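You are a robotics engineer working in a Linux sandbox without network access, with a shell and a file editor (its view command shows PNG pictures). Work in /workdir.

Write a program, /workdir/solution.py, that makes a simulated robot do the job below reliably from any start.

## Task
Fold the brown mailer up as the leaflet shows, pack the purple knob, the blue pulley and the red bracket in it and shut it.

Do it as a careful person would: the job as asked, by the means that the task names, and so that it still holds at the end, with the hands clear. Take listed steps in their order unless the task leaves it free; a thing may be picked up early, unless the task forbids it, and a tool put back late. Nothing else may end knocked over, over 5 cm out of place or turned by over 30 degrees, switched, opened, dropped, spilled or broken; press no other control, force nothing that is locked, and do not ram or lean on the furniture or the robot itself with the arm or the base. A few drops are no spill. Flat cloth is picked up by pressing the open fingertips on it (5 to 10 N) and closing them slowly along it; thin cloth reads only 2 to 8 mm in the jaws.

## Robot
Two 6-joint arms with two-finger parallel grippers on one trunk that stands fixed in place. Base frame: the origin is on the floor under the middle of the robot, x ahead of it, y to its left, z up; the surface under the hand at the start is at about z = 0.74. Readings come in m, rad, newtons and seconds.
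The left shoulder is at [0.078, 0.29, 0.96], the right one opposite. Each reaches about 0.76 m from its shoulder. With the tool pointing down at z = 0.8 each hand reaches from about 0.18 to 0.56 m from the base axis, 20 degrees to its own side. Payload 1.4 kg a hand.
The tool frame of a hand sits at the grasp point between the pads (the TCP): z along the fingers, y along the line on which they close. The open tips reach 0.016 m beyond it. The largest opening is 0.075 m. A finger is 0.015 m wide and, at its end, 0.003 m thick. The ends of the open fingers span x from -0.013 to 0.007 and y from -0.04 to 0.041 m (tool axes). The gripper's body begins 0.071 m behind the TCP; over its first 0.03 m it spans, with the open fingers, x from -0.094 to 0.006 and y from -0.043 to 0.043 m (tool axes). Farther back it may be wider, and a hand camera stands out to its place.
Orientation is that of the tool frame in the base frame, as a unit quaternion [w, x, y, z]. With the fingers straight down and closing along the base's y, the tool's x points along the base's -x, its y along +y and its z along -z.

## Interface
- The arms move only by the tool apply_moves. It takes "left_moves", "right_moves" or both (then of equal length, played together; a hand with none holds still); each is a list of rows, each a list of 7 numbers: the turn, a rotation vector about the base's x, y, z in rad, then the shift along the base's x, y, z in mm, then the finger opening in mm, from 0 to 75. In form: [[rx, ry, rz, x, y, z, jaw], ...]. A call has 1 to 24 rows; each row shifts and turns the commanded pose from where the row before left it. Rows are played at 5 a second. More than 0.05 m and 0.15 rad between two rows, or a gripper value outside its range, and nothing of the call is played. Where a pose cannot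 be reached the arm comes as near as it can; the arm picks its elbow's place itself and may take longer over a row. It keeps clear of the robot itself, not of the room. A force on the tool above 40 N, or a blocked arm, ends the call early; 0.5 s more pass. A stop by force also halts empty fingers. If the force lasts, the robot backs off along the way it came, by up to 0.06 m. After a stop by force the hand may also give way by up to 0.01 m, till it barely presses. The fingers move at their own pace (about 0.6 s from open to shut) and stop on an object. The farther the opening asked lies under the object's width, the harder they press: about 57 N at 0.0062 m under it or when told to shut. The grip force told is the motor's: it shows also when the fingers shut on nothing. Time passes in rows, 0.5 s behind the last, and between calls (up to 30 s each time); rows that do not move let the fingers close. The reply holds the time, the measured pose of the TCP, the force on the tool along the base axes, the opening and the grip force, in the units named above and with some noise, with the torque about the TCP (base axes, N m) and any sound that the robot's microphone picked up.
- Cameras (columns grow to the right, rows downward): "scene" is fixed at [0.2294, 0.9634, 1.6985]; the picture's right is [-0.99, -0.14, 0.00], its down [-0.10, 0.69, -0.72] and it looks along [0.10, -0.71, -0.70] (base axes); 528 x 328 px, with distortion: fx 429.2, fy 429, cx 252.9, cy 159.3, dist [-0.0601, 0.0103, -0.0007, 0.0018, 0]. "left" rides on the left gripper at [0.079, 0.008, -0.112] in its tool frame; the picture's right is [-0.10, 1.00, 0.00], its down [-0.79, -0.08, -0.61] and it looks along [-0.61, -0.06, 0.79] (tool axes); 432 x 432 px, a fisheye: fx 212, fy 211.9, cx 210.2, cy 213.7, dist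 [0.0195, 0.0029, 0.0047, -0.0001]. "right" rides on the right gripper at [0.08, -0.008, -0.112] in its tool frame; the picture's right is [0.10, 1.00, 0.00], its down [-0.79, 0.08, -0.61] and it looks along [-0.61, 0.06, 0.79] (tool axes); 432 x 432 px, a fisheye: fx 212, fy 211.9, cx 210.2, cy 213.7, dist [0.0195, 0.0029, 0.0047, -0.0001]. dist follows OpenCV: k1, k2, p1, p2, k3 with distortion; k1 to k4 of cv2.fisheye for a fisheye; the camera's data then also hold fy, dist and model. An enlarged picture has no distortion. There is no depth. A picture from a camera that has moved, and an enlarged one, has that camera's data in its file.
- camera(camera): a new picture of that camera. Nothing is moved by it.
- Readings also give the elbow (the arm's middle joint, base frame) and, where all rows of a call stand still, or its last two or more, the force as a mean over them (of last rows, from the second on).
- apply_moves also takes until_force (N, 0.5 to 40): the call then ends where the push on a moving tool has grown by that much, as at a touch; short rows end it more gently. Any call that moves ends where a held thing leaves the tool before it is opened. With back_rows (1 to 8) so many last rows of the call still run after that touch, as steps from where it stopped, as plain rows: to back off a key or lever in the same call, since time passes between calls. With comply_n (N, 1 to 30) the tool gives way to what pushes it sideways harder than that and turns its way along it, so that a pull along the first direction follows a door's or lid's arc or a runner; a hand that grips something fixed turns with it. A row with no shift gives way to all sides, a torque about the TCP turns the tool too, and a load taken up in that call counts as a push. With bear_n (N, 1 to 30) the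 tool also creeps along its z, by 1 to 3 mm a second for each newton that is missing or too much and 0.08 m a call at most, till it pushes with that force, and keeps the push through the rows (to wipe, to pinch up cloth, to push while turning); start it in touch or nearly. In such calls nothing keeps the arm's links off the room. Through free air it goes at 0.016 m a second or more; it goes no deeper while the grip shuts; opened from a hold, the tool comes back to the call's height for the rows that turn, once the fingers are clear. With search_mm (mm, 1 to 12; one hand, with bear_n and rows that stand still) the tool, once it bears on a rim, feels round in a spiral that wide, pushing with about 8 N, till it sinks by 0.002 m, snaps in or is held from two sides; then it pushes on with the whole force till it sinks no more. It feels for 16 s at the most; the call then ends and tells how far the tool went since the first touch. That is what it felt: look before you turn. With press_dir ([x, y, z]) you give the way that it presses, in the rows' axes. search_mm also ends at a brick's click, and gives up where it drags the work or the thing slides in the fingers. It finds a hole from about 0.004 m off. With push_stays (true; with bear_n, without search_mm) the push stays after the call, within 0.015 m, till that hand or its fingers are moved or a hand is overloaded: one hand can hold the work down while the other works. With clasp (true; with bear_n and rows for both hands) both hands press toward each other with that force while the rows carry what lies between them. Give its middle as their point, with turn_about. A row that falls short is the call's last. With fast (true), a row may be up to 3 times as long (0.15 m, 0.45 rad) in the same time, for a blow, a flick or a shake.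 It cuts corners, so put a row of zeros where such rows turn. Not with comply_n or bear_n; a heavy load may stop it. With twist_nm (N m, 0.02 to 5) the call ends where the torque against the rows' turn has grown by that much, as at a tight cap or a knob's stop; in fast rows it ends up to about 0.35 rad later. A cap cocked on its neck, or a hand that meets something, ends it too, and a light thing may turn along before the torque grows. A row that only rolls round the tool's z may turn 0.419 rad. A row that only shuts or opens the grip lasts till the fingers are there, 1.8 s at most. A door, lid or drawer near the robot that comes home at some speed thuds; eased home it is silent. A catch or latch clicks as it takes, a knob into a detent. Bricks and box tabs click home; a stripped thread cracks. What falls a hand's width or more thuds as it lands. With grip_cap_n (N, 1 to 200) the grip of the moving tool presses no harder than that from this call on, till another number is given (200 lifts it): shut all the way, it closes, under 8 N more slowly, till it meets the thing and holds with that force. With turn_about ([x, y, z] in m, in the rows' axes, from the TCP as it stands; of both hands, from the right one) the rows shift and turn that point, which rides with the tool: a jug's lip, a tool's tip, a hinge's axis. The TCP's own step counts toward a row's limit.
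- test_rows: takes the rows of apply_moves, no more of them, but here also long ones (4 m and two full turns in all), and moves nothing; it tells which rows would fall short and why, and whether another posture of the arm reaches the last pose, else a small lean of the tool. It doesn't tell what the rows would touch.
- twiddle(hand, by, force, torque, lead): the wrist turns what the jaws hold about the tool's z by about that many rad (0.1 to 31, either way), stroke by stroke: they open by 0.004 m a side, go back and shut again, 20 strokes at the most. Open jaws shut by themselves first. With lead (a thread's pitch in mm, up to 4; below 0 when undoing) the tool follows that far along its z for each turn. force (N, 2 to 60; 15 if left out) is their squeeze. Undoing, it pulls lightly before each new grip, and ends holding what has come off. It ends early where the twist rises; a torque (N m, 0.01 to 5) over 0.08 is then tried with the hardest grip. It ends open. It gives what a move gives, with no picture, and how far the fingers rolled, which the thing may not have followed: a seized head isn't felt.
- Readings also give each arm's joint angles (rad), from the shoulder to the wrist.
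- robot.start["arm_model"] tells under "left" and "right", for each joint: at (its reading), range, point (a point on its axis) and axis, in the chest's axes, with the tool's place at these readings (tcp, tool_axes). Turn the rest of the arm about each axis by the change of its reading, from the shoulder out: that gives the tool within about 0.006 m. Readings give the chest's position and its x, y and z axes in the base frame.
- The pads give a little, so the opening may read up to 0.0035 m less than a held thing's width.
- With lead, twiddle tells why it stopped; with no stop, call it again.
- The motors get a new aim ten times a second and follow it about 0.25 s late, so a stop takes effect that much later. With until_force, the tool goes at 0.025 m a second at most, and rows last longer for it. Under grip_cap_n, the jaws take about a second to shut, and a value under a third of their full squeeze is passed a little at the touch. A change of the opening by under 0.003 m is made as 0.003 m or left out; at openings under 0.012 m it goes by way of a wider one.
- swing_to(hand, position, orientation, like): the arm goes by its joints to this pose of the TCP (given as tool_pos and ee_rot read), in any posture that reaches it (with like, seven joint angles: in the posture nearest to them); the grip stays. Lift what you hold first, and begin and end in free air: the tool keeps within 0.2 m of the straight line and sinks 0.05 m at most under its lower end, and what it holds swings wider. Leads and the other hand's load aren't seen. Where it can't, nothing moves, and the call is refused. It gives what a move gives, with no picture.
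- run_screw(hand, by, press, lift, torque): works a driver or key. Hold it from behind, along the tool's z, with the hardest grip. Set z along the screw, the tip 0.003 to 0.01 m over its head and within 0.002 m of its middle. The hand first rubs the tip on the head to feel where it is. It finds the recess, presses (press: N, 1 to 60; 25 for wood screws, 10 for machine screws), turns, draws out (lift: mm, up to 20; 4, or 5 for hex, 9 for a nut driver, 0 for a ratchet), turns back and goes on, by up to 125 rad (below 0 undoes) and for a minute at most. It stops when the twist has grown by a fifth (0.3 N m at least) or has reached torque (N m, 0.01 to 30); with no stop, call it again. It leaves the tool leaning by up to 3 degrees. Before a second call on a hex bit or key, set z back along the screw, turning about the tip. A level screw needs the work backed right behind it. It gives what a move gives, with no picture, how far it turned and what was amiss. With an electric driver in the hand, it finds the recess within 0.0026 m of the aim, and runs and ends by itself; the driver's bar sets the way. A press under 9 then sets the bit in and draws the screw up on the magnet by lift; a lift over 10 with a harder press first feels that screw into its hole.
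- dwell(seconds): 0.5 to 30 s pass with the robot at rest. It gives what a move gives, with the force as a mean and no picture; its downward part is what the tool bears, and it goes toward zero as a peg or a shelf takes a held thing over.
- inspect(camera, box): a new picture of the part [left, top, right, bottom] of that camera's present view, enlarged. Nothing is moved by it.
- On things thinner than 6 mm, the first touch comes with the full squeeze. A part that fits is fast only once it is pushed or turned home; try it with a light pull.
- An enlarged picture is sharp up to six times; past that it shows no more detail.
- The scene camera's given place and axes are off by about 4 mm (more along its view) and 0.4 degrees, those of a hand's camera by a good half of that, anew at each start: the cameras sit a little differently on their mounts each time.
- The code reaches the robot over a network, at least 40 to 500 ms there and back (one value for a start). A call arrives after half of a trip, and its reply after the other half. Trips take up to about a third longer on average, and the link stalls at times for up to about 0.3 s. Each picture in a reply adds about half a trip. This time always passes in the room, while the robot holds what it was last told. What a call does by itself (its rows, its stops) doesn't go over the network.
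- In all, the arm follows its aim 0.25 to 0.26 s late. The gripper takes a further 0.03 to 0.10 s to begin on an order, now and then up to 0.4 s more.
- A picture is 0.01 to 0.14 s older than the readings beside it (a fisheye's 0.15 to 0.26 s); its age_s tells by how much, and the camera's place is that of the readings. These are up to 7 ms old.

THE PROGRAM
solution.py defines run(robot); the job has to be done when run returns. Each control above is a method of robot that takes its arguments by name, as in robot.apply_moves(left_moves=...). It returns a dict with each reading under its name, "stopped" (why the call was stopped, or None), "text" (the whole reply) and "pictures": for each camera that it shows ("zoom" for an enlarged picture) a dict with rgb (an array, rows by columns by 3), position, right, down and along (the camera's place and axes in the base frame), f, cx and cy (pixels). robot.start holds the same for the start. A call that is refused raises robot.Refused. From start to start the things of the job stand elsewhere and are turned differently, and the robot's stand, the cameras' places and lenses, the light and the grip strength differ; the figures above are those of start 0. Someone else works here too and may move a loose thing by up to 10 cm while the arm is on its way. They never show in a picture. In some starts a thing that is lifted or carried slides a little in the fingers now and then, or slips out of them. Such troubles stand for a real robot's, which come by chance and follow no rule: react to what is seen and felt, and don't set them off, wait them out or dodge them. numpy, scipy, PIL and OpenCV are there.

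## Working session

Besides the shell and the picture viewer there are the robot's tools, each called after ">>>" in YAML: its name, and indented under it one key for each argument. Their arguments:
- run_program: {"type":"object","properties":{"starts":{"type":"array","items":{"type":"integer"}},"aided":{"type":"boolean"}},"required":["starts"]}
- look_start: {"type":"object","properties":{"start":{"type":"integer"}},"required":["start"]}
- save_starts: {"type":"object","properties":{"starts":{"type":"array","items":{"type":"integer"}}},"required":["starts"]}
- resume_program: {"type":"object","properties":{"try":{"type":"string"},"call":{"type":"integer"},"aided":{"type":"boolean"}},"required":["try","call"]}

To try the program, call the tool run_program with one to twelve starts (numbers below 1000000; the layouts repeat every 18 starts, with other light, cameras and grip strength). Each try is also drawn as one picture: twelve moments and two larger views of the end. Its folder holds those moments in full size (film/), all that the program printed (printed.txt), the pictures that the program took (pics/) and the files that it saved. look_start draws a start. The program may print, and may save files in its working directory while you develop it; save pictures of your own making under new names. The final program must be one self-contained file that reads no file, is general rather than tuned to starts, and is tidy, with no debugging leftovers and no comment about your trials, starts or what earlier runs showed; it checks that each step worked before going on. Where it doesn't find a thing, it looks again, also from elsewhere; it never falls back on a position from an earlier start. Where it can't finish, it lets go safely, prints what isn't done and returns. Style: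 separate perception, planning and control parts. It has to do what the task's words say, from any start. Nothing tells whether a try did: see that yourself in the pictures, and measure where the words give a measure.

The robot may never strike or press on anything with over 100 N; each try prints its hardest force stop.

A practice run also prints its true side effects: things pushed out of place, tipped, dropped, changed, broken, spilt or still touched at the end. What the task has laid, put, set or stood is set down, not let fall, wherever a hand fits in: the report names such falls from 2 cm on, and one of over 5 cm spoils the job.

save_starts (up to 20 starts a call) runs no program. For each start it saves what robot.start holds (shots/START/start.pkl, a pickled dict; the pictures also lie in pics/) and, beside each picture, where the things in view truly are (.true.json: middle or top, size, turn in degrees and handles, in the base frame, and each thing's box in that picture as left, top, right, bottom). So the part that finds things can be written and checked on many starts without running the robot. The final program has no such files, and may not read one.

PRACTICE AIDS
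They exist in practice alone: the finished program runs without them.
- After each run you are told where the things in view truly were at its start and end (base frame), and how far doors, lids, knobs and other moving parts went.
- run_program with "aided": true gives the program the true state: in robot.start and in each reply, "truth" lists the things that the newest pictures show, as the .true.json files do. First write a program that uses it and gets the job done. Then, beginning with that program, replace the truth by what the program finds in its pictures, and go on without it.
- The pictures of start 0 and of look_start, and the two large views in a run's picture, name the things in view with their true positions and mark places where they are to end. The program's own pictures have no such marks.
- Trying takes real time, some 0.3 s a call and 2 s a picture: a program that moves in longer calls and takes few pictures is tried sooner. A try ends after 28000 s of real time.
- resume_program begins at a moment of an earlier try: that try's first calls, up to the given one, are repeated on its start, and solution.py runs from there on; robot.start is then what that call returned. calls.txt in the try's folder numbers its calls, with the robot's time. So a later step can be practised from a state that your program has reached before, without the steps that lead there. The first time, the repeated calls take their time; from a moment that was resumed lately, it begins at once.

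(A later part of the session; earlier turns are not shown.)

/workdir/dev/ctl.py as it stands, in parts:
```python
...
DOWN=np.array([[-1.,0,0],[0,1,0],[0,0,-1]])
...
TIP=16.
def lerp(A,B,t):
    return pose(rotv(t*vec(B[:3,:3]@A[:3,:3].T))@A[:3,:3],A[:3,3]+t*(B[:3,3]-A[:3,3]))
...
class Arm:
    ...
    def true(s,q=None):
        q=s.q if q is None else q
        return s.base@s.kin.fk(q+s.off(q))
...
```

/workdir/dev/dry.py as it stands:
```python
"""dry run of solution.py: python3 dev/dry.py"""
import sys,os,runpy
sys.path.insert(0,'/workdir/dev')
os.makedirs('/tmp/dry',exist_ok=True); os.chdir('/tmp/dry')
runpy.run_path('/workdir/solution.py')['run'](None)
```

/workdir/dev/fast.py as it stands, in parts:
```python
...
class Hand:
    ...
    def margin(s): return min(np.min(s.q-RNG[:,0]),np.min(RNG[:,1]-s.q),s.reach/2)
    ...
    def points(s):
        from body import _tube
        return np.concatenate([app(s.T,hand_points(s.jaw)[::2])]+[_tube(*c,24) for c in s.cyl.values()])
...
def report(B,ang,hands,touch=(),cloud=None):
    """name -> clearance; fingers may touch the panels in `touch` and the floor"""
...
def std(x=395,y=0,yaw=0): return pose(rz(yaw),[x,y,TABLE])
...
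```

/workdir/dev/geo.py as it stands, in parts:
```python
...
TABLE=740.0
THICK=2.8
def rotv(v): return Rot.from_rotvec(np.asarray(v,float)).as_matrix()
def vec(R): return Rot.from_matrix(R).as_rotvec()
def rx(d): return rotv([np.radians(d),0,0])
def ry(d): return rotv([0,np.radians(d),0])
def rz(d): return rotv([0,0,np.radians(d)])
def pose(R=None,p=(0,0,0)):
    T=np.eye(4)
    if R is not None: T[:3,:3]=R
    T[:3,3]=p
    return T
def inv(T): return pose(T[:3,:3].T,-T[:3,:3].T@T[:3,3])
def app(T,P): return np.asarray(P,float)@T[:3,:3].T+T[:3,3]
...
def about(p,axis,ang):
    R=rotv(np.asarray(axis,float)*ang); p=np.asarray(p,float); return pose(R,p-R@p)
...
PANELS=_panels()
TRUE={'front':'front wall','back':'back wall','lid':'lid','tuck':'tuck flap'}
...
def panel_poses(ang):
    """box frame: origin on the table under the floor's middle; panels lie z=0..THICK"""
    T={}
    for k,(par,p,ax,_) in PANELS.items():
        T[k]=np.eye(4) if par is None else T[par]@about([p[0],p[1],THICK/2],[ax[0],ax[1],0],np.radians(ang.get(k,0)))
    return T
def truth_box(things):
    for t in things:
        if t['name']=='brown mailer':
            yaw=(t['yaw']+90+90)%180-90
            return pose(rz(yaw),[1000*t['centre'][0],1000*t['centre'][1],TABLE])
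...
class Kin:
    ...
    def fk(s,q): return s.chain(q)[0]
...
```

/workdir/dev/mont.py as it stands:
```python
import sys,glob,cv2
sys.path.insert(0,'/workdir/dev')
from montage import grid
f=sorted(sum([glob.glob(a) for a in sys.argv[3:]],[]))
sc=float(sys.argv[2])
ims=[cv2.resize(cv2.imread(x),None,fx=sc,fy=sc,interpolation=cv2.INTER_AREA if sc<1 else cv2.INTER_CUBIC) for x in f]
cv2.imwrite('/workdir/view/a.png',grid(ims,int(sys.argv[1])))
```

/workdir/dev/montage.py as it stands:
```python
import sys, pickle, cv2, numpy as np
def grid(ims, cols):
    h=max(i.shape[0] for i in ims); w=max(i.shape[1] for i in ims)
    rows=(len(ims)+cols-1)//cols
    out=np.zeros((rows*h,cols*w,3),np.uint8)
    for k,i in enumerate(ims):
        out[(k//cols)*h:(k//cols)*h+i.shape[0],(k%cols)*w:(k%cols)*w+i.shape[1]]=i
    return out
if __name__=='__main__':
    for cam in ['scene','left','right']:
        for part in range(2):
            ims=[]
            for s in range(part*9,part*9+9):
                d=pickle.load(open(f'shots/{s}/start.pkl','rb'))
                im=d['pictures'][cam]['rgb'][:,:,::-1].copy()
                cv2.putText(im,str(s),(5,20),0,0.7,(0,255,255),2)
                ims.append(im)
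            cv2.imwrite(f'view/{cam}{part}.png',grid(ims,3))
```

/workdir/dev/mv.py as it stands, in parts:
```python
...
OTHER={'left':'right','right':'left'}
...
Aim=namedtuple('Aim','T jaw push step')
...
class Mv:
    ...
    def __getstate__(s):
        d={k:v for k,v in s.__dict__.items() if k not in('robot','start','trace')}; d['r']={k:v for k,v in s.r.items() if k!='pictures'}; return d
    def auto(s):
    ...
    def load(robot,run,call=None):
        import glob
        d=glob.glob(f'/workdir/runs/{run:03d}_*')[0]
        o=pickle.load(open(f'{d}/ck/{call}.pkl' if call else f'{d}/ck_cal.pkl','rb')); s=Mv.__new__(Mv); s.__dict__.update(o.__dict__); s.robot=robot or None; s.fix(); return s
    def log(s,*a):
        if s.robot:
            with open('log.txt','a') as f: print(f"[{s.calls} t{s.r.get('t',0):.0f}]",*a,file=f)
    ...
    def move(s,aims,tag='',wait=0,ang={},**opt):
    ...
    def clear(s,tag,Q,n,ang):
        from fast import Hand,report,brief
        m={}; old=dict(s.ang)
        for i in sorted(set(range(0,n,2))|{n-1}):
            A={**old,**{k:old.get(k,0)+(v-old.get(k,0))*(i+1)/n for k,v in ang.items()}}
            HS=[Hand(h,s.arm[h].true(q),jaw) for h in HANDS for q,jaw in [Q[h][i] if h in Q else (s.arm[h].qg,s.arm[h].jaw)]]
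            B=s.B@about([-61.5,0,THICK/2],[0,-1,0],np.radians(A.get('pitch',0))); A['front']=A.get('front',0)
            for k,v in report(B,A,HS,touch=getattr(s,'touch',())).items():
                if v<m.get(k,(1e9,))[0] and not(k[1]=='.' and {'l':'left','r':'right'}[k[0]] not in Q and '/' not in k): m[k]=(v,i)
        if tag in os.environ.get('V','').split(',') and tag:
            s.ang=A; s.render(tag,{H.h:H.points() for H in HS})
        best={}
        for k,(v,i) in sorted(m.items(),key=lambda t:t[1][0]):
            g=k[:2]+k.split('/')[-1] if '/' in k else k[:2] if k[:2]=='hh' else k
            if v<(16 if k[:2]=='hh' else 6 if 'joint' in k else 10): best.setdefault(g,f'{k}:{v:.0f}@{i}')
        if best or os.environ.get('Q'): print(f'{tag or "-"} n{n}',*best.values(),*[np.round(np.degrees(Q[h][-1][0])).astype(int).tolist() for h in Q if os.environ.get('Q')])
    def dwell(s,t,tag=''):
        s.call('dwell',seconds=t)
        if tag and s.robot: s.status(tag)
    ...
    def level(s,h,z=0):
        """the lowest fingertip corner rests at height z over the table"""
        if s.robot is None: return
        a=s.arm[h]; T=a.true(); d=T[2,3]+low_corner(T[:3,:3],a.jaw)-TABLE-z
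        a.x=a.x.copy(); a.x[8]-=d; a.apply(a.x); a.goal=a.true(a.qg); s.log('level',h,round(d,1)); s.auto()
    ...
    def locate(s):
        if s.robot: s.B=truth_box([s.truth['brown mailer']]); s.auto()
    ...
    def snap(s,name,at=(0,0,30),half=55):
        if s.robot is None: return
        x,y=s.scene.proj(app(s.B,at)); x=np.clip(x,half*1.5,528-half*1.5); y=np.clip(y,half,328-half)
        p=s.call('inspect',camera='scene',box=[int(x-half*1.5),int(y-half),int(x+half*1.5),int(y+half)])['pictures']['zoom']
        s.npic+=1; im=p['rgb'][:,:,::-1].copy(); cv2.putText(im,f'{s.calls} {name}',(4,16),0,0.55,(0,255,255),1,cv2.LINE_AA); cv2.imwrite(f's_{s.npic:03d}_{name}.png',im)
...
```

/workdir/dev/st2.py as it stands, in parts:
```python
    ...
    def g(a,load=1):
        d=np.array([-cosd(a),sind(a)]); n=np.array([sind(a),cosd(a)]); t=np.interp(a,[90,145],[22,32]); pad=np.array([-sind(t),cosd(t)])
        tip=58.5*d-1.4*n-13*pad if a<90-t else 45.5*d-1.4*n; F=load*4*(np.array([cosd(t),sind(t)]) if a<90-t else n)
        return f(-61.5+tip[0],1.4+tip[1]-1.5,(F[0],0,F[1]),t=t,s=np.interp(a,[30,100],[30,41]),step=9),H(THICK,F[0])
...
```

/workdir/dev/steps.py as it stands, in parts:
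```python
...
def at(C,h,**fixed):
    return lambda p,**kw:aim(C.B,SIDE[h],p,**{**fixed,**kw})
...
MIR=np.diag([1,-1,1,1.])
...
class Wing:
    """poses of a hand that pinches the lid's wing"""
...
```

View /workdir/start0/pics/000_scene.png

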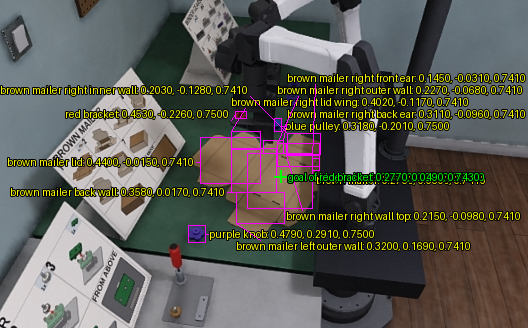

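```bash
cd /workdir; python3 - <<'E'
import sys; sys.path.insert(0,'dev')
from st2 import *
C=Mv.load(None,39,61)
for k in C.fresh[:20]: print(C.truth[k])
print([k for k in C.truth if k not in C.fresh])
E
cat runs/039_*/log.txt
```

```text
{'name': 'brown mailer', 'centre': [0.417, -0.03, 0.741], 'size': [0.196, 0.123, 0.003], 'yaw': -77.0, 'tilt': 0, 'foot_top_z': [0.74, 0.743]}
{'name': 'purple knob', 'centre': [0.638, 0.151, 0.75], 'size': [0.044, 0.046, 0.02], 'yaw': -125.0, 'tilt': 0, 'foot_top_z': [0.74, 0.76]}
{'name': 'brown mailer inside', 'top': [0.421, -0.029, 0.743], 'size': [0.152, 0.096], 'yaw': -77.0}
{'name': 'blue pulley', 'centre': [0.572, -0.274, 0.75], 'size': [0.042, 0.042, 0.02], 'yaw': 41.0, 'tilt': 0, 'foot_top_z': [0.74, 0.759]}
{'name': 'red bracket', 'centre': [0.464, -0.272, 0.75], 'size': [0.044, 0.044, 0.02], 'yaw': 70.0, 'tilt': 0, 'foot_top_z': [0.74, 0.76]}
{'name': 'brown mailer left lid wing', 'centre': [0.473, 0.094, 0.859], 'handles': [[0.469, 0.113, 0.873]], 'moves': 'turns', 'axis': [0.19, 0.04, 0.98], 'pivot': [0.48, 0.074, 0.856], 'now': 6.3, 'shut_open': [90.0, 0.0]}
{'name': 'brown mailer left back ear', 'centre': [0.456, 0.104, 0.769], 'handles': [[0.45, 0.126, 0.765]], 'moves': 'turns', 'axis': [0.19, 0.04, 0.98], 'pivot': [0.462, 0.078, 0.771], 'now': -1.1, 'shut_open': [90.0, 0.0]}
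{'name': 'brown mailer left inner wall', 'centre': [0.374, 0.157, 0.742], 'handles': [[0.37, 0.177, 0.742]], 'moves': 'turns', 'axis': [0.97, 0.22, 0.0], 'pivot': [0.381, 0.129, 0.742], 'now': -0.1, 'shut_open': [90.0, 0.0]}
{'name': 'brown mailer left wall top', 'centre': [0.381, 0.126, 0.742], 'moves': 'turns', 'axis': [0.97, 0.22, 0.0], 'pivot': [0.382, 0.123, 0.742], 'now': -0.1, 'shut_open': [90.0, 0.0]}
{'name': 'brown mailer right outer wall', 'centre': [0.445, -0.154, 0.742], 'moves': 'turns', 'axis': [-0.97, -0.22, 0.0], 'pivot': [0.439, -0.126, 0.741], 'now': 0.6, 'shut_open': [90.0, 0.0]}
{'name': 'brown mailer tuck flap', 'centre': [0.516, -0.007, 0.941], 'handles': [[0.519, -0.006, 0.958]], 'moves': 'turns', 'axis': [0.22, -0.97, 0.0], 'pivot': [0.511, -0.008, 0.916], 'now': -1.2, 'shut_open': [90.0, 0.0]}
{'name': 'brown mailer left outer wall', 'centre': [0.389, 0.094, 0.742], 'moves': 'turns', 'axis': [0.97, 0.22, 0.0], 'pivot': [0.395, 0.066, 0.741], 'now': 0.1, 'shut_open': [90.0, 0.0]}
{'name': 'brown mailer lid', 'centre': [0.499, -0.011, 0.857], 'moves': 'turns', 'axis': [0.22, -0.97, 0.0], 'pivot': [0.488, -0.014, 0.798], 'now': 0.5, 'shut_open': [90.0, 0.0]}
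{'name': 'crank', 'centre': [0.456, -0.36, 0.766], 'size': [0.06, 0.02, 0.046], 'yaw': 90.0, 'tilt': 0, 'foot_top_z': [0.743, 0.789]}
{'name': 'brown mailer front wall', 'centre': [0.331, -0.05, 0.752], 'moves': 'turns', 'axis': [-0.22, 0.97, 0.0], 'pivot': [0.357, -0.044, 0.741], 'now': 21.2, 'shut_open': [90.0, 0.0]}
{'name': 'brown mailer right lid wing', 'centre': [0.524, -0.117, 0.859], 'handles': [[0.531, -0.135, 0.872]], 'moves': 'turns', 'axis': [-0.19, -0.04, -0.98], 'pivot': [0.519, -0.096, 0.856], 'now': 0.1, 'shut_open': [90.0, 0.0]}
['brown mailer left front ear', 'bearing plate', 'spacer tube', 'brown mailer right front ear', 'brown mailer back wall', 'brown mailer right wall top', 'brown mailer right inner wall', 'brown mailer right back ear']
[44 t68] pitch l:e(-1,-3,-0) F(3,-0,-2) w2.2 front=50 back=46 lid=-4 wingL=9 box(-22,0,0) tilt51
[46 t70] 26 l:e(1,1,-8) F(-5,-3,-0) r(2,-1,1) w2.2 front=21 back=52 lid=2 wingL=16 box(-3,1,1) tilt21
[47 t72] off r:e(2,1,2) F(-1,-0,-3) back=50 box(-5,-1,1) tilt22
[48 t74] down l:e(-1,1,-1) F(-4,0,1) w2.2 wingL=13 box(14,-15,7) tilt1
[48 t74] refit 179.7 5.7 [ 0.  1. -1.]
[50 t77] hold r:e(-2,-5,-1) F(-4,-2,24)  box(2,-0,1) 
[52 t80] 94 l:e(1,-2,1) F(6,-1,1) w2.2 back=91 wingL=3 box(2,-0,1) 
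[54 t84] off l:e(1,-2,1) F(2,1,5) w2.2 r:e(-0,-2,-0) F(-3,1,-2) lid=4 box(1,-0,1) 
[56 t86] 122 l:e(-5,-6,7) F(1,0,8) r(-2,0,-1) w2.2 back=110 lid=8 wingL=-3 box(-6,-5,4) 
[58 t88] 150 l:e(-1,-9,11) F(1,-0,8) r(-2,-1,-2) w2.2 back=137 lid=5 bearL=-2 wingL=0 box(2,-7,2) 
[59 t94] held  bearL=-6 box(2,-7,2) 
[60 t97] 87 l:e(5,-8,9) F(-5,-0,0) r(-2,-1,-1) w2.2 back=86 lid=0 bearL=-1 wingL=-4 outerR=2 front=33 box(8,-6,3) tilt2
[61 t100] free l:e(0,1,1) F(0,0,-2) front=21 wingL=6 back=79 box(8,-6,3) 
[63 t106] seat l:e(0,2,0) F(0,0,1) r:e(-6,-5,-3) F(-5,-2,25) front=14 box(0,0,0) 
[65 t108] 40 l:e(6,-3,4) F(-2,-6,-5) r:e(-11,-7,-9) F(-3,-1,24) r(-2,2,-0) front=43 box(0,0,0) 
[67 t109] 64 l:e(1,4,-3) F(-4,-2,-3) r:e(-8,-6,-6) F(-2,-1,24) r(-2,2,-0) front=55 back=77 outerR=0 box(5,2,-2) 
[69 t111] !! stopped in row 3 (right hand): the arm was blocked (hand on something outside); the commanded pose is now the measured one {'stopped in row 3 (right hand)': 'the arm was blocked (hand on something outside); the commanded pose is now the measured one'}
[69 t111] 90 l:e(0,0,0) F(-2,0,-0) r:e(0,0,0) F(4,1,1) front=42 back=74 box(19,4,-5) tilt4
[71 t114] !! stopped in row 6 (right hand): the arm was blocked (hand on something outside); the commanded pose is now the measured one {'stopped in row 6 (right hand)': 'the arm was blocked (hand on something outside); the commanded pose is now the measured one'}
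[71 t114] 120 l:e(0,0,0) F(-1,-0,-0) r:e(0,0,0) F(1,-0,2) front=47 box(29,2,-10) tilt2
[73 t117] !! stopped in row 7 (right hand): the arm was blocked (hand on something outside); the commanded pose is now the measured one {'stopped in row 7 (right hand)': 'the arm was blocked (hand on something outside); the commanded pose is now the measured one'}
[73 t117] over l:e(0,0,0) F(-1,-0,1) r:e(0,0,0) F(2,1,1)  box(40,1,-12) tilt3
[75 t124] held  front=45 box(40,1,-12) tilt3
[77 t127] !! stopped in row 8 (right hand): the arm was blocked (hand on something outside); the commanded pose is now the measured one {'stopped in row 8 (right hand)': 'the arm was blocked (hand on something outside); the commanded pose is now the measured one'}
[77 t127] 110 l:e(0,0,0) F(-0,1,-0) r:e(0,0,0) F(1,1,2)  box(43,1,-13) 
[78 t130] free l:e(3,-5,6) F(1,1,-0) r:e(-8,-6,-9) F(1,-1,-2) r(-2,2,-0) front=33 box(35,-1,-14) 
```

```bash
cd /workdir; cat > dev/st3.py <<'E'
from st2 import *
from scipy.optimize import least_squares
PIV={'front':(-61.5,0),'back':(61.5,0),'lid':(119,0),'tuck':(238.6,0)}
for n,s_ in (('L',1),('R',-1)): PIV.update({'bear'+n:(91,95*s_),'fear'+n:(-91.3,95*s_),'outer'+n:(0,98.3*s_),'top'+n:(0,156.4*s_),'inner'+n:(0,163*s_),'wing'+n:(177,87*s_)})
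def true_state(C):
    """box pose (6 DOF) and angles from the listed panels"""
    T={k:C.truth['brown mailer '+v] for k,v in TRUE.items() if 'brown mailer '+v in C.fresh}
    A={**{k:C.truth['brown mailer '+v]['now'] for k,v in TRUE.items() if 'brown mailer '+v in C.truth}}; free=[k for k in ('front','back','lid') if k not in T]
    m=C.truth['brown mailer']; B0=truth_box([m])
    def un(x): return B0@pose(rotv(x[3:6]/200),x[:3]),{**A,**{k:A.get(k,0)+x[6+i] for i,k in enumerate(free)}}
    def res(x):
        B,a=un(x); PT=panel_poses(a); r=[app(B,[0,0,1.4])-1000*np.array(m['centre'])] if 'brown mailer' in C.fresh else []
        for k,t in T.items():
            F=B@PT[k]; r.append(app(F,[*PIV[k],1.4])-1000*np.array(t['pivot'])); r.append(60*(F[:3,:3]@[*PANELS[k][2],0]-t['axis']))
        return np.r_[np.ravel(r),x[6:]*0.02,x[:6]*0.002]
    o=least_squares(res,np.zeros(6+len(free))); B,a=un(o.x)
    return B,a,np.sqrt(np.mean(o.fun**2))
def flat(B): return pose(rz(np.degrees(np.arctan2(-B[0,1],B[1,1]))),[B[0,3],B[1,3],TABLE])
def pitched(a,u): return about([u,0,THICK/2],[0,1,0],np.radians(a))
def mir(h,T): return T if h=='left' else MIR@T@MIR
def vecm(h,B,v): return B[:3,:3]@(np.array(v,float)*[1,SIDE[h],1])
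class Front:
    """a hand that pinches the front wall; G is the tool in the wall's flat coordinates as the left hand sees it"""
    def __init__(s,C,h,v=48,side=15,depth=28):
        s.C,s.h=C,h; R=ry(-90)@rx(-side)@rz(-90)@DOWN; s.G=pose(R,np.array([-120+depth,v,THICK/2])-R@[-1.5,0,TIP])
    def __call__(s,a=90,B=None,push=(0,0,0),jaw=0,step=14,back=0,extra=0):
        B=s.C.B if B is None else B; T=panel_poses(dict(front=a))['front']@s.G
        T=about(app(T,[0,0,TIP]),[0,1,0],np.radians(extra))@T@pose(None,[0,0,-back])
        return Aim(B@mir(s.h,T),jaw,vecm(s.h,s.C.B,push),step)
    def refit(s,B,a):
        G=inv(panel_poses(dict(front=a))['front'])@mir(s.h,inv(B)@s.C.arm[s.h].true()); D=inv(s.G)@G
        s.C.log('front grip',np.round(app(G,[-1.5,0,TIP]),1),np.round(np.degrees(vec(D[:3,:3])),1)); s.G=G
def back_over(C,g,h='left',fore=30):
    o=OTHER[h]; fl=at(C,o,yaw=-30,lean=(-22,25)); C.touch=('wingL','lid'); C.ang=dict(back=55,wingL=18)
    C.move({o:[fl((-30,0,30)),fl((-30,0,THICK),step=10),fl((-30,0,THICK),push=(0,0,-20))]},'hold')
    C.move({h:[g(75,12,25),g(94,4,fore,push=(0,0,-3))]},'94',ang=dict(back=94,wingL=4))
    C.move({h:[g(96,4,fore,push=(0,0,-6))],o:[fl((-30,0,THICK)),fl((-42,0,20)),fl((-85,0,45)),at(C,o,yaw=-40,lean=(-15,30))((-110,190,110))]},'off')
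    for th,l in ((122,-5),(152,-10)): C.move({h:[g(th-14,0,fore,lid=l+2,push=(0,0,-6)),g(th,0,fore,lid=l,push=(0,0,-6))]},str(th),ang=dict(back=th,lid=l,wingL=0))
    C.dwell(6,'held')
    C.move({h:[g(125,0,fore,lid=-5,push=(0,0,-4)),g(105,0,fore,lid=-4,push=(0,0,-2)),g(84,2,fore,lid=-2)]},'84',ang=dict(back=84,lid=-2))
def front_pinch(C,g,h='left',fore=30,tilt=27,lift=10):
    o=OTHER[h]; C.locate(); g.refit(82,2,fore); f=Front(C,o)
    C.move({h:[g(68,5,fore,lift=lift/2),g(81-tilt,8,fore,lift=lift)]},'tilt',ang=dict(back=80,lid=0,tilt=tilt,lift=lift),wait=2)
    B=C.B@pose(None,[0,0,lift])@pitched(tilt,61.5); a=0
    if C.robot: B,A,e=true_state(C); a=A['front']; C.log('air',np.round(B[:3,3]),np.round(np.degrees(vec(B[:3,:3]))),A,e)
    C.touch=('wingL','lid','front'); k=lambda **kw:f(a,B,**kw)
    C.move({o:[k(jaw=40,back=70,extra=18,step=30),k(jaw=40,back=42,extra=12),k(jaw=40,extra=8,step=8)]},'fork'); C.snap('fork',at=(0,0,80),half=70)
    C.move({o:[k(jaw=8,extra=6),k(extra=4)]},'pinch',wait=3)
    T=g(81-tilt,8,fore,lift=lift,jaw=30); C.move({h:[T,T,T._replace(T=T.T@pose(None,[0,0,-70]))]},'free')
    if C.robot: B,A,e=true_state(C); f.refit(B,A['front'])
    C.B=flat(B@inv(pitched(tilt,61.5))); goal=pose(None,[400,-20,TABLE])
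    C.move({o:[f(18,C.B@pitched(20,61.5)),f(45,C.B@pitched(8,61.5)),f(70,push=(0,0,-3)),f(92,push=(0,0,-4))]},'up',ang=dict(front=92,tilt=0,lift=0))
    if C.robot: B,A,e=true_state(C); f.refit(B,A['front'])
    C.move({o:[f(90,goal),f(90,goal,push=(0,0,-12))]},'placed'); C.B=goal; C.snap('placed',at=(0,0,80),half=70); C.locate(); C.f=f
    return f
E
python3 - <<'E'
import re
s=open('/workdir/dev/mv.py').read()
s=s.replace("B=s.B@about([-61.5,0,THICK/2],[0,-1,0],np.radians(A.get('pitch',0)));","B=s.B@pose(None,[0,0,A.get('lift',0)])@about([61.5,0,THICK/2],[0,1,0],np.radians(A.get('tilt',0)))@about([-61.5,0,THICK/2],[0,-1,0],np.radians(A.get('pitch',0)));")
s=s.replace("if k not in('robot','start','trace')}; d['r']","if k not in('robot','start','trace','f')}; d['r']")
open('/workdir/dev/mv.py','w').write(s)
E
cat > solution.py <<'E'
import sys; sys.path.insert(0,'/workdir/dev')
from st3 import *
def run(robot):
    C=Mv.load(robot,38,40); g=Wing(C,'left',179.9); g.dv=4.6; C.locate(); back_over(C,g); front_pinch(C,g)
E
python3 - <<'E'
import sys; sys.path.insert(0,'/workdir/dev')
from st3 import *
for r,c in ((39,61),(39,44),(38,40)):
    C=Mv.load(None,r,c); B,a,e=true_state(C); print(B[:3,3],np.degrees(vec(B[:3,:3])),{k:round(v) for k,v in a.items()},e)
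print(C.B)
E
Q=1 python3 dev/dry.py
```

```text
[417.094 -29.851 740.196] [ 0.073 -0.401 12.873] {'front': 21, 'back': 78, 'lid': 0, 'tuck': -1, 'bearL': -1, 'fearL': 1, 'outerL': 0, 'topL': 0, 'innerL': 0, 'wingL': 6, 'bearR': 0, 'fearR': 0, 'outerR': 1, 'topR': 0, 'innerR': 0, 'wingR': 0} 0.29139289177719907
[372.147 -11.797 789.086] [  1.472 -50.662   3.231] {'front': 50, 'back': 46, 'lid': -4, 'tuck': -1, 'bearL': 0, 'fearL': 0, 'outerL': 0, 'topL': 0, 'innerL': 0, 'wingL': 9, 'bearR': 0, 'fearR': 0, 'outerR': 1, 'topR': 0, 'innerR': 0, 'wingR': 0} 0.19755656629794982
[393.611 -10.733 739.963] [ 0.176 -0.024  3.372] {'front': 0, 'back': 48, 'lid': 5, 'tuck': -1, 'bearL': 0, 'fearL': 0, 'outerL': 0, 'topL': 0, 'innerL': 0, 'wingL': 15, 'bearR': 0, 'fearR': 0, 'outerR': 0, 'topR': 0, 'innerR': 0, 'wingR': 0} 0.24444455575094554
[[  0.999  -0.052   0.    393.   ]
 [  0.052   0.999   0.    -11.   ]
 [  0.      0.      1.    740.   ]
 [  0.      0.      0.      1.   ]]
hold n11 [37, 36, 118, 0, 80, 10]
94 n8 [10, 21, 123, 2, 34, -61]
off n14 r.plat:7@6 [10, 19, 126, -2, 35, -61] [5, -2, 136, 35, 59, -31]
122 n4 [14, 12, 150, -33, 40, -68]
   IK lean left (6, array([ 21.,  33., 168., -85.,  49., -77.]))
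152 n5 [21, 33, 168, -85, 49, -77]
84 n12 [8, 32, 103, 27, 31, -66]
tilt n8 [6, 62, 54, 68, 28, -59]
fork n21 r.plat:10@16 [59, 20, 152, -35, 119, -53]
pinch n6 [60, 23, 154, -44, 122, -55]
   IK lean left (3, array([ -1.,  64.,  42.,  85.,  30., -69.]))
free n9 l.joint:-14@8 [-1, 64, 42, 85, 30, -69]
up n12 [36, 35, 104, 40, 74, -52]
placed n3 [36, 33, 107, 37, 76, -50]
```

>>> resume_program:
  try: "038_start13"
  call: 40
  aided: true

```text
start 13: the program crashed; ended at 89 s after 14 calls; force stops 0; side effects: mailer left dust is still touched; picture: runs/040_start13/film.png
truly, at the start (base frame, m): brown mailer middle [0.369, -0.002, 0.741], turned -97.0 degrees; purple knob middle [0.638, 0.151, 0.75], turned -125.0 degrees; brown mailer inside top [0.373, -0.003, 0.743], turned -97.0 degrees; blue pulley middle [0.572, -0.274, 0.75], turned 41.0 degrees; red bracket middle [0.464, -0.272, 0.75], turned 70.0 degrees; brown mailer left front ear middle [0.296, 0.13, 0.741], turned to -0.0 degrees (shut 90.0, open 0.0); brown mailer front wall middle [0.28, 0.009, 0.741], turned to 0.0 degrees (shut 90.0, open 0.0); bearing plate middle [0.37, -0.47, 0.744], turned -90.0 degrees; brown mailer left outer wall middle [0.385, 0.124, 0.741], turned to 0.0 degrees (shut 90.0, open 0.0); brown mailer left wall top middle [0.389, 0.157, 0.741], turned to 0.0 degrees (shut 90.0, open 0.0); brown mailer left inner wall middle [0.393, 0.188, 0.741], turned to 0.0 degrees (shut 90.0, open 0.0); spacer tube middle [0.456, -0.502, 0.763], turned -90.0 degrees; spacer tube middle [0.456, -0.45, 0.763], turned -90.0 degrees; brown mailer left back ear middle [0.473, 0.108, 0.741], turned to 0.0 degrees (shut 90.0, open 0.0); brown mailer right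 front ear middle [0.266, -0.113, 0.741], turned to -0.0 degrees (shut 90.0, open 0.0); brown mailer back wall middle [0.459, -0.013, 0.741], turned to -0.0 degrees (shut 90.0, open 0.0)
truly, at the end (base frame, m): brown mailer middle [0.395, -0.008, 0.759], turned -87.0 degrees; purple knob middle [0.638, 0.151, 0.75], turned -125.0 degrees; brown mailer inside top [0.399, -0.008, 0.76], turned -87.0 degrees; blue pulley middle [0.572, -0.274, 0.75], turned 41.0 degrees; red bracket middle [0.464, -0.272, 0.75], turned 70.0 degrees; brown mailer left lid wing middle [0.515, 0.104, 0.849], turned to 6.8 degrees (shut 90.0, open 0.0); brown mailer right front ear middle [0.314, -0.136, 0.774], turned to 0.6 degrees (shut 90.0, open 0.0); brown mailer left back ear middle [0.464, 0.118, 0.772], turned to -1.1 degrees (shut 90.0, open 0.0); brown mailer lid middle [0.522, -0.004, 0.842], turned to -0.8 degrees (shut 90.0, open 0.0); brown mailer front wall middle [0.307, -0.014, 0.778], turned to 0.3 degrees (shut 90.0, open 0.0); brown mailer left outer wall middle [0.388, 0.119, 0.763], turned to 0.0 degrees (shut 90.0, open 0.0); brown mailer tuck flap middle [0.572, -0.004, 0.912], turned to -1.2 degrees (shut 90.0, open 0.0); brown mailer left wall top middle [0.386, 0.151, 0.764], turned to 0.0 degrees (shut 90.0, open 0.0); brown mailer back wall middle [0.471, -0.004, 0.77], turned to 67.7 degrees (shut 90.0, open 0.0); brown mailer left inner wall middle [0.384, 0.183, 0.765], turned to -0.0 degrees (shut 90.0, open 0.0); brown mailer right outer wall middle [0.402, -0.135, 0.755], turned to 1.0 degrees (shut 90.0, open 0.0)
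truly, parts that move: brown mailer left front ear turns from 90 (shut) to 0 (open) degrees: -0 at the start, -0 to -0 on the way, 0 at the end; brown mailer front wall turns from 90 (shut) to 0 (open) degrees: 0 at the start, 0 to 0.3 on the way, 0.3 at the end; brown mailer left outer wall turns from 90 (shut) to 0 (open) degrees: 0 at the start, 0 to 0.1 on the way, 0 at the end; brown mailer left wall top turns from 90 (shut) to 0 (open) degrees: 0 at the start, 0 to 0 on the way, 0 at the end; brown mailer left inner wall turns from 90 (shut) to 0 (open) degrees: 0 at the start, 0 to 0 on the way, -0 at the end; brown mailer left back ear turns from 90 (shut) to 0 (open) degrees: 0 at the start, -8.2 to 0 on the way, -1.1 at the end; brown mailer right front ear turns from 90 (shut) to 0 (open) degrees: -0 at the start, -0 to 0.6 on the way, 0.6 at the end; brown mailer back wall turns from 90 (shut) to 0 (open) degrees: -0 at the start, -0 to 139.9 on the way, 67.7 at the end
Traceback (most recent call last):
  File "solution.py", line 4, in run
    C=Mv.load(robot,38,40); g=Wing(C,'left',179.9); g.dv=4.6; C.locate(); back_over(C,g); front_pinch(C,g)
                                                                                          ~~~~~~~~~~~^^^^^
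  File "/workdir/dev/st3.py", line 47, in front_pinch
    C.move({o:[k(jaw=40,back=70,extra=18,step=30),k(jaw=40,back=42,extra=12),k(jaw=40,extra=8,step=8)]},'fork'); C.snap('fork',at=(0,0,80),half=70)
    ~~~~~~^^^^^^^^^^^^^^^^^^^^^^^^^^^^^^^^^^^^^^^^^^^^^^^^^^^^^^^^^^^^^^^^^^^^^^^^^^^^^^^^^^^^^^^^^^^^^^^^^^^^^
  File "/workdir/dev/mv.py", line 100, in move
    if 'out of reach' in r['text']: raise RuntimeError('out of reach')
                                    ^^^^^^^^^^^^^^^^^^^^^^^^^^^^^^^^^^
RuntimeError: out of reach
```

```bash
cd /workdir; R=$(ls -d runs/*|tail -1); cat $R/log.txt; tail -3 $R/calls.txt | cut -c1-600; python3 - <<'E'
import sys; sys.path.insert(0,'/workdir/dev')
from st3 import *
C=Mv.load(None,40,54); print(C.r['text'][:1500])
E
```

```text
[42 t63] hold r:e(-3,-8,-1) F(-5,-3,25)  box(0,0,0) 
[44 t66] 94 l:e(0,-2,1) F(7,-1,-1) w2.2 back=92 lid=3 wingL=4 box(0,0,0) 
[46 t70] off l:e(0,-2,-0) F(2,-1,4) w2.2 r:e(2,0,1) F(-1,1,-3)  box(0,0,0) 
[48 t71] 122 l:e(-1,-2,4) F(1,1,4) w2.2 back=115 wingL=0 box(-3,0,0) 
[48 t71] IK lean left (6, array([ 21.,  33., 168., -85.,  49., -77.]))
[50 t73] 152 l:e(2,-5,13) F(0,4,8) r(3,0,-4) w2.2 back=138 lid=6 bearL=-2 wingL=-3 box(-2,-3,0) 
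[51 t80] held  back=140 lid=3 bearL=-8 box(-2,-3,0) 
[52 t83] 84 l:e(-0,-2,3) F(-4,-1,0) w2.2 back=83 lid=-1 bearL=-1 wingL=2 front=3 box(-2,-1,0) 
[52 t83] refit 183.0 3.5 [-0. -1.  3.]
[53 t86] tilt l:e(1,1,-2) F(-6,0,0) w2.2 front=0 back=68 wingL=7 box(4,4,0) tilt12
[53 t86] air [394.  -8. 758.] [ 1. 12.  3.] {'front': 0.3, 'back': 67.7, 'lid': -0.8, 'tuck': -1.2, 'bearL': -1.1, 'fearL': 0.0, 'outerL': 0.0, 'topL': 0.0, 'innerL': -0.0, 'wingL': 6.8, 'bearR': 0.0, 'fearR': -0.0, 'outerR': 1.0, 'topR': -0.0, 'innerR': 0.0, 'wingR': 0.1} 0.2653468656476918
[54 t89] !!  {'right hand out of reach, approached as far as the arm can': "row 11 (row 11: the arm would meet the robot's body; short by 0.006 m and 0.07 rad)"}
52 83.3 s apply_moves
53 85.7 s apply_moves
54 88.8 s apply_moves
t: 88.8
left_tool_pos: [0.5095, 0.1205, 0.8501]
left_ee_rot: [0.204, 0.451, 0.732, -0.468]
left_wrist_force: [-3.7, -0.6, 0.7]
left_moment: [0.07, -0.07, -0.03]
left_grip_width: 0.0022
left_grip_force: 54.9
left_joint angles: [0.112, 1.075, 0.0, 0.937, 1.18, 0.501, -1.019]
left_elbow: [0.311, 0.272, 1.0861]
right_tool_pos: [0.2605, -0.1335, 0.8094]
right_ee_rot: [0.362, -0.632, 0.668, -0.154]
right_wrist_force: [1.8, 0.3, 2.2]
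right_moment: [-0.02, 0.1, 0.01]
right_grip_width: 0.0341
right_grip_force: 0.1
right_joint angles: [1.098, 0.054, 0.0, 2.887, -0.456, 2.082, -0.595]
right_elbow: [0.076, -0.2689, 1.2241]
right hand out of reach, approached as far as the arm can: row 11 (row 11: the arm would meet the robot's body; short by 0.006 m and 0.07 rad)
right joints allow a turn about the tool's z of: [0.175, 0.0]
chest position: [-0.0, -0.0, 0.9601]
chest axes: [[1.0, 0.0, 0.0], [0.0, 1.0, 0.0], [0.0, 0.0, 1.0]]
```

```bash
cd /workdir; python3 - <<'E'
import sys; sys.path.insert(0,'/workdir/dev')
from st3 import *
from fast import *
C=Mv.load(None,40,54); a=C.arm['right']
T=a.kin.fk(a.q); print(T); H=Hand('right',T,34); print(H.q,H.W,H.cyl)
P=H.points(); i=P[:,0].argsort()[:3]; print(P[i]); d=np.hypot(np.maximum(P[:,0]-160,0),np.maximum(P[:,2]-850,0)); print(P[d.argmin()],d.min())
print(a.x)
E
python3 dev/mont.py 1 1.0 "runs/040_start13/film/*1[12]*.png" ; ls runs/040_start13 runs/040_start13/film
```

```text
[[   0.061   -0.733    0.678  260.5  ]
 [  -0.955    0.154    0.252 -133.5  ]
 [  -0.289   -0.663   -0.691  809.4  ]
 [   0.       0.       0.       1.   ]]
[ 62.957   3.079 165.387 -26.099 119.303 -34.052] [ 145.085 -133.322  936.958] {'j5': (array([ 152.286, -119.215,  949.17 ]), array([175.691, -73.367, 988.859]), 31), 'j4': (array([  93.368, -157.653,  995.562]), array([ 155.715, -189.479,  995.562]), 33), 'l4': (array([ 124.542, -173.566,  995.562]), array([ 161.288, -101.581,  964.435]), 25), 'fore': (array([  75.541, -269.555, 1223.619]), array([ 124.542, -173.566,  995.562]), 33), 'elb': (array([  35.461, -249.096, 1223.619]), array([ 115.621, -290.015, 1223.619]), 40)}
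[[  17.33  -284.613 1226.743]
 [  19.958 -279.465 1202.706]
 [  21.628 -276.195 1249.586]]
[167.969 -55.305 849.867] 7.969122873361073
[  0.016  -0.182   0.285  -6.676   1.65   -2.853 -24.514   2.548   0.659   0.015  -1.095   0.404   0.333  -0.154   1.619  -0.152   0.059   0.008]
runs/040_start13:
calls.txt
ck
film
film.png
log.txt
printed.txt
solution.py

runs/040_start13/film:
00_40s.png
01_46s.png
02_46s.png
03_54s.png
04_60s.png
05_66s.png
06_66s.png
07_71s.png
08_80s.png
09_86s.png
10_86s.png
11_89s.png
```

View /workdir/runs/040_start13/film.png

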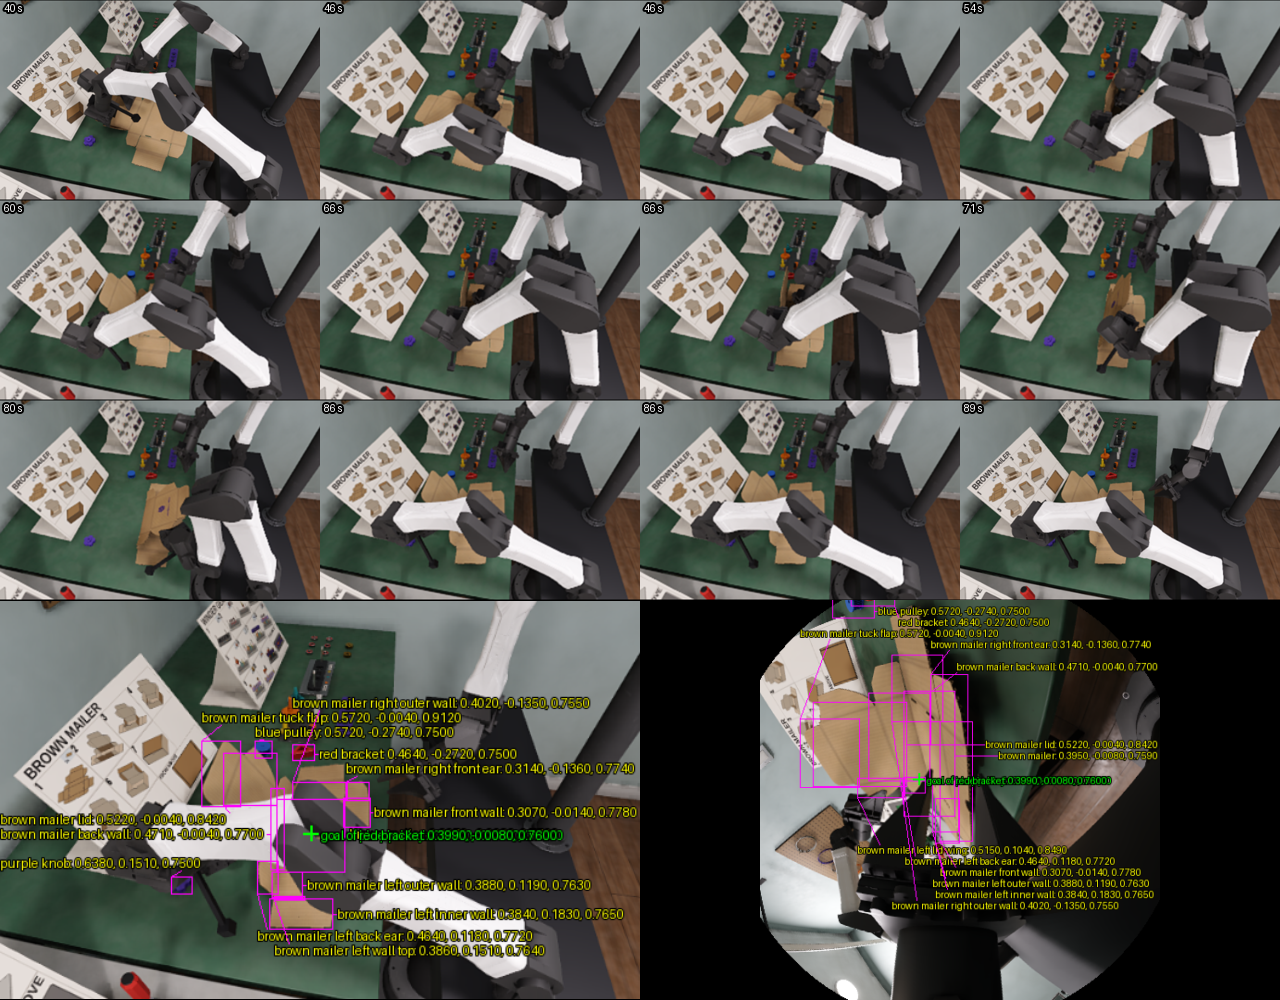

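```bash
cd /workdir; python3 - <<'E'
s=open('dev/st3.py').read()
i=s.index('def front_pinch')
s=s[:i]+'''def front_tilt(C,g,h='left',fore=30,tilt=27,lift=5):
    C.locate(); g.refit(82,2,fore)
    C.move({h:[g(68,5,fore,lift=lift/2),g(81-tilt,8,fore,lift=lift)]},'tilt',ang=dict(back=68,lid=0,tilt=12,lift=lift),wait=2)
def front_pinch(C,h='left',t=45,goal=pose(None,[400,-20,TABLE])):
    o=OTHER[h]; f=Front(C,o); B,A,e=true_state(C); C.touch=('wingL','lid','front')
    tilt=np.degrees(np.arcsin(-B[2,0])); level=B@inv(pitched(tilt,61.5)); C.B=flat(level); C.ang=dict(back=68,tilt=tilt,lift=level[2,3]-TABLE,wingL=8)
    E=app(inv(C.B)@B@panel_poses(A)['front'],[-120,SIDE[o]*48,1.4]); R=ry(-t)@rx(-15)@rz(-90)@DOWN
    k=lambda du,dz,step=30:Aim(C.B@mir(o,pose(R,np.array([E[0]+du,48,E[2]+dz])-R@[-1.5,0,TIP])),44,np.zeros(3),step)
    C.move({o:[k(-22,45),k(-12,2),k(28,0,step=10)]},'fork'); C.snap('fork',at=(0,0,80),half=70)
    T=f(90-t-26,level@pitched(26,61.5))
    C.move({o:[T._replace(T=lerp(k(28,0).T,T.T,0.7),jaw=40),T._replace(jaw=12),T]},'pinch',wait=3,ang=dict(tilt=26,front=19,back=80))
    T=Aim(C.arm[h].goal,30,np.zeros(3),20); C.move({h:[T,T,T._replace(T=pose(None,C.B[:3,:3]@[-15,SIDE[h]*60,20])@T.T)]},'free')
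    if C.robot: B,A,e=true_state(C); f.refit(B,A['front'])
    C.move({o:[f(45,C.B@pitched(12,61.5)),f(70,push=(0,0,-3)),f(92,push=(0,0,-4))]},'up',ang=dict(front=92,tilt=0,lift=0))
    if C.robot: B,A,e=true_state(C); f.refit(B,A['front'])
    C.B=goal; C.move({o:[f(90),f(90,push=(0,0,-12))]},'placed'); C.snap('placed',at=(0,0,80),half=70); C.locate()
    return f
'''
open('dev/st3.py','w').write(s)
s=open('dev/mv.py').read()
s=s.replace("            for k,v in report(B,A,HS,touch=getattr(s,'touch',())).items():","""            rep=report(B,A,HS,touch=getattr(s,'touch',()))
            for h in Q:
                P=Hand(h,s.arm[h].kin.fk(Q[h][i][0]),Q[h][i][1]).points(); rep[h[0]+'.platR']=np.hypot(np.maximum(P[:,0]-160,0),np.maximum(P[:,2]-850,0)).min()-10
            for k,v in rep.items():""")
open('dev/mv.py','w').write(s)
E
cat > solution.py <<'E'
import sys; sys.path.insert(0,'/workdir/dev')
from st3 import *
def run(robot):
    C=Mv.load(robot,40,53); front_pinch(C)
E
Q=1 python3 dev/dry.py
```

```text
fork n19 r.plat:-10@12 r.platR:-9@12 [57, 23, 149, -27, 112, -47]
pinch n9 [54, 14, 147, -18, 109, -50]
free n7 l.joint:-2@6 [0, 59, 56, 81, 30, -72]
up n9 [37, 35, 104, 41, 74, -52]
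placed n3 [36, 33, 107, 37, 76, -50]
```

```bash
cd /workdir; cat > /tmp/s1.py <<'E'
import sys; sys.path.insert(0,'/workdir/dev')
from st3 import *
from fast import *
C=Mv.load(None,40,53); g=Wing(C,'left',182)
for X in (390,420):
  for Y in (-20,):
    for lidw in (56,64,72):
      for lift in (10,60,110):
        B=std(X,Y); H=Hand('left',g(lidw,8,30,lift=lift,B=B).T,3); tilt=68-lidw
        L=B@pose(None,[0,0,lift]); E=app(inv(B)@L@pitched(tilt,61.5),[-120,-48,1.4]); out=[]
        for t in (45,55,65):
            R=ry(-t)@rx(-15)@rz(-90)@DOWN; m=[]
            for du in (-12,28):
                F=Hand('right',B@mir('right',pose(R,np.array([E[0]+du,48,E[2]])-R@[-1.5,0,TIP])),44); P=F.points()
                m.append((np.hypot(np.maximum(P[:,0]-160,0),np.maximum(P[:,2]-850,0)).min(),F.margin()))
            out.append((t,round(min(a for a,b in m)),round(min(b for a,b in m))))
        print(X,Y,lidw,lift,'wing',round(H.margin()),np.round(H.q).astype(int),out)
E
python3 /tmp/s1.py
```

```text
390 -20 56 10 wing 4 [  8  71  35  81  29 -58] [(45, 0, 21), (55, 0, 19), (65, 0, 18)]
390 -20 56 60 wing -9 [  8  76  14  97  29 -58] [(45, 7, 24), (55, 0, 20), (65, 0, 17)]
390 -20 56 110 wing -14 [  8  70  14 102  29 -58] [(45, 56, 30), (55, 39, 25), (65, 21, 19)]
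390 -20 64 10 wing 24 [  9  55  63  60  30 -57] [(45, 0, 21), (55, 0, 19), (65, 0, 15)]
390 -20 64 60 wing 17 [  9  52  56  69  30 -57] [(45, 0, 22), (55, 0, 19), (65, 0, 17)]
390 -20 64 110 wing 7 [  9  53  44  81  30 -57] [(45, 31, 27), (55, 14, 22), (65, 0, 18)]
390 -20 72 10 wing 30 [  9  43  82  44  32 -56] [(45, 0, 21), (55, 0, 21), (65, 0, 10)]
390 -20 72 60 wing 30 [  9  40  76  53  32 -56] [(45, 0, 21), (55, 0, 19), (65, 0, 18)]
390 -20 72 110 wing 24 [  9  39  67  64  32 -56] [(45, 6, 24), (55, 0, 20), (65, 0, 17)]
420 -20 56 10 wing -11 [  8  82  14  92  29 -59] [(45, 15, 23), (55, 0, 20), (65, 0, 18)]
420 -20 56 60 wing -16 [  8  77  14  97  29 -59] [(45, 28, 26), (55, 11, 21), (65, 4, 17)]
420 -20 56 110 wing -23 [  8  72  14 102  29 -59] [(45, 65, 31), (55, 50, 25), (65, 33, 19)]
420 -20 64 10 wing 8 [  8  65  43  70  30 -58] [(45, 7, 22), (55, 0, 20), (65, 0, 12)]
420 -20 64 60 wing 3 [  8  66  30  82  30 -58] [(45, 11, 24), (55, 4, 19), (65, 0, 17)]
420 -20 64 110 wing -8 [  8  69  14  96  30 -58] [(45, 43, 28), (55, 27, 22), (65, 10, 17)]
420 -20 72 10 wing 29 [  9  51  68  51  31 -57] [(45, 0, 23), (55, 0, 22), (65, 0, 7)]
420 -20 72 60 wing 22 [  9  48  61  60  31 -57] [(45, 11, 23), (55, 0, 19), (65, 0, 18)]
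420 -20 72 110 wing 13 [  9  48  50  72  31 -57] [(45, 25, 25), (55, 8, 20), (65, 0, 17)]
```

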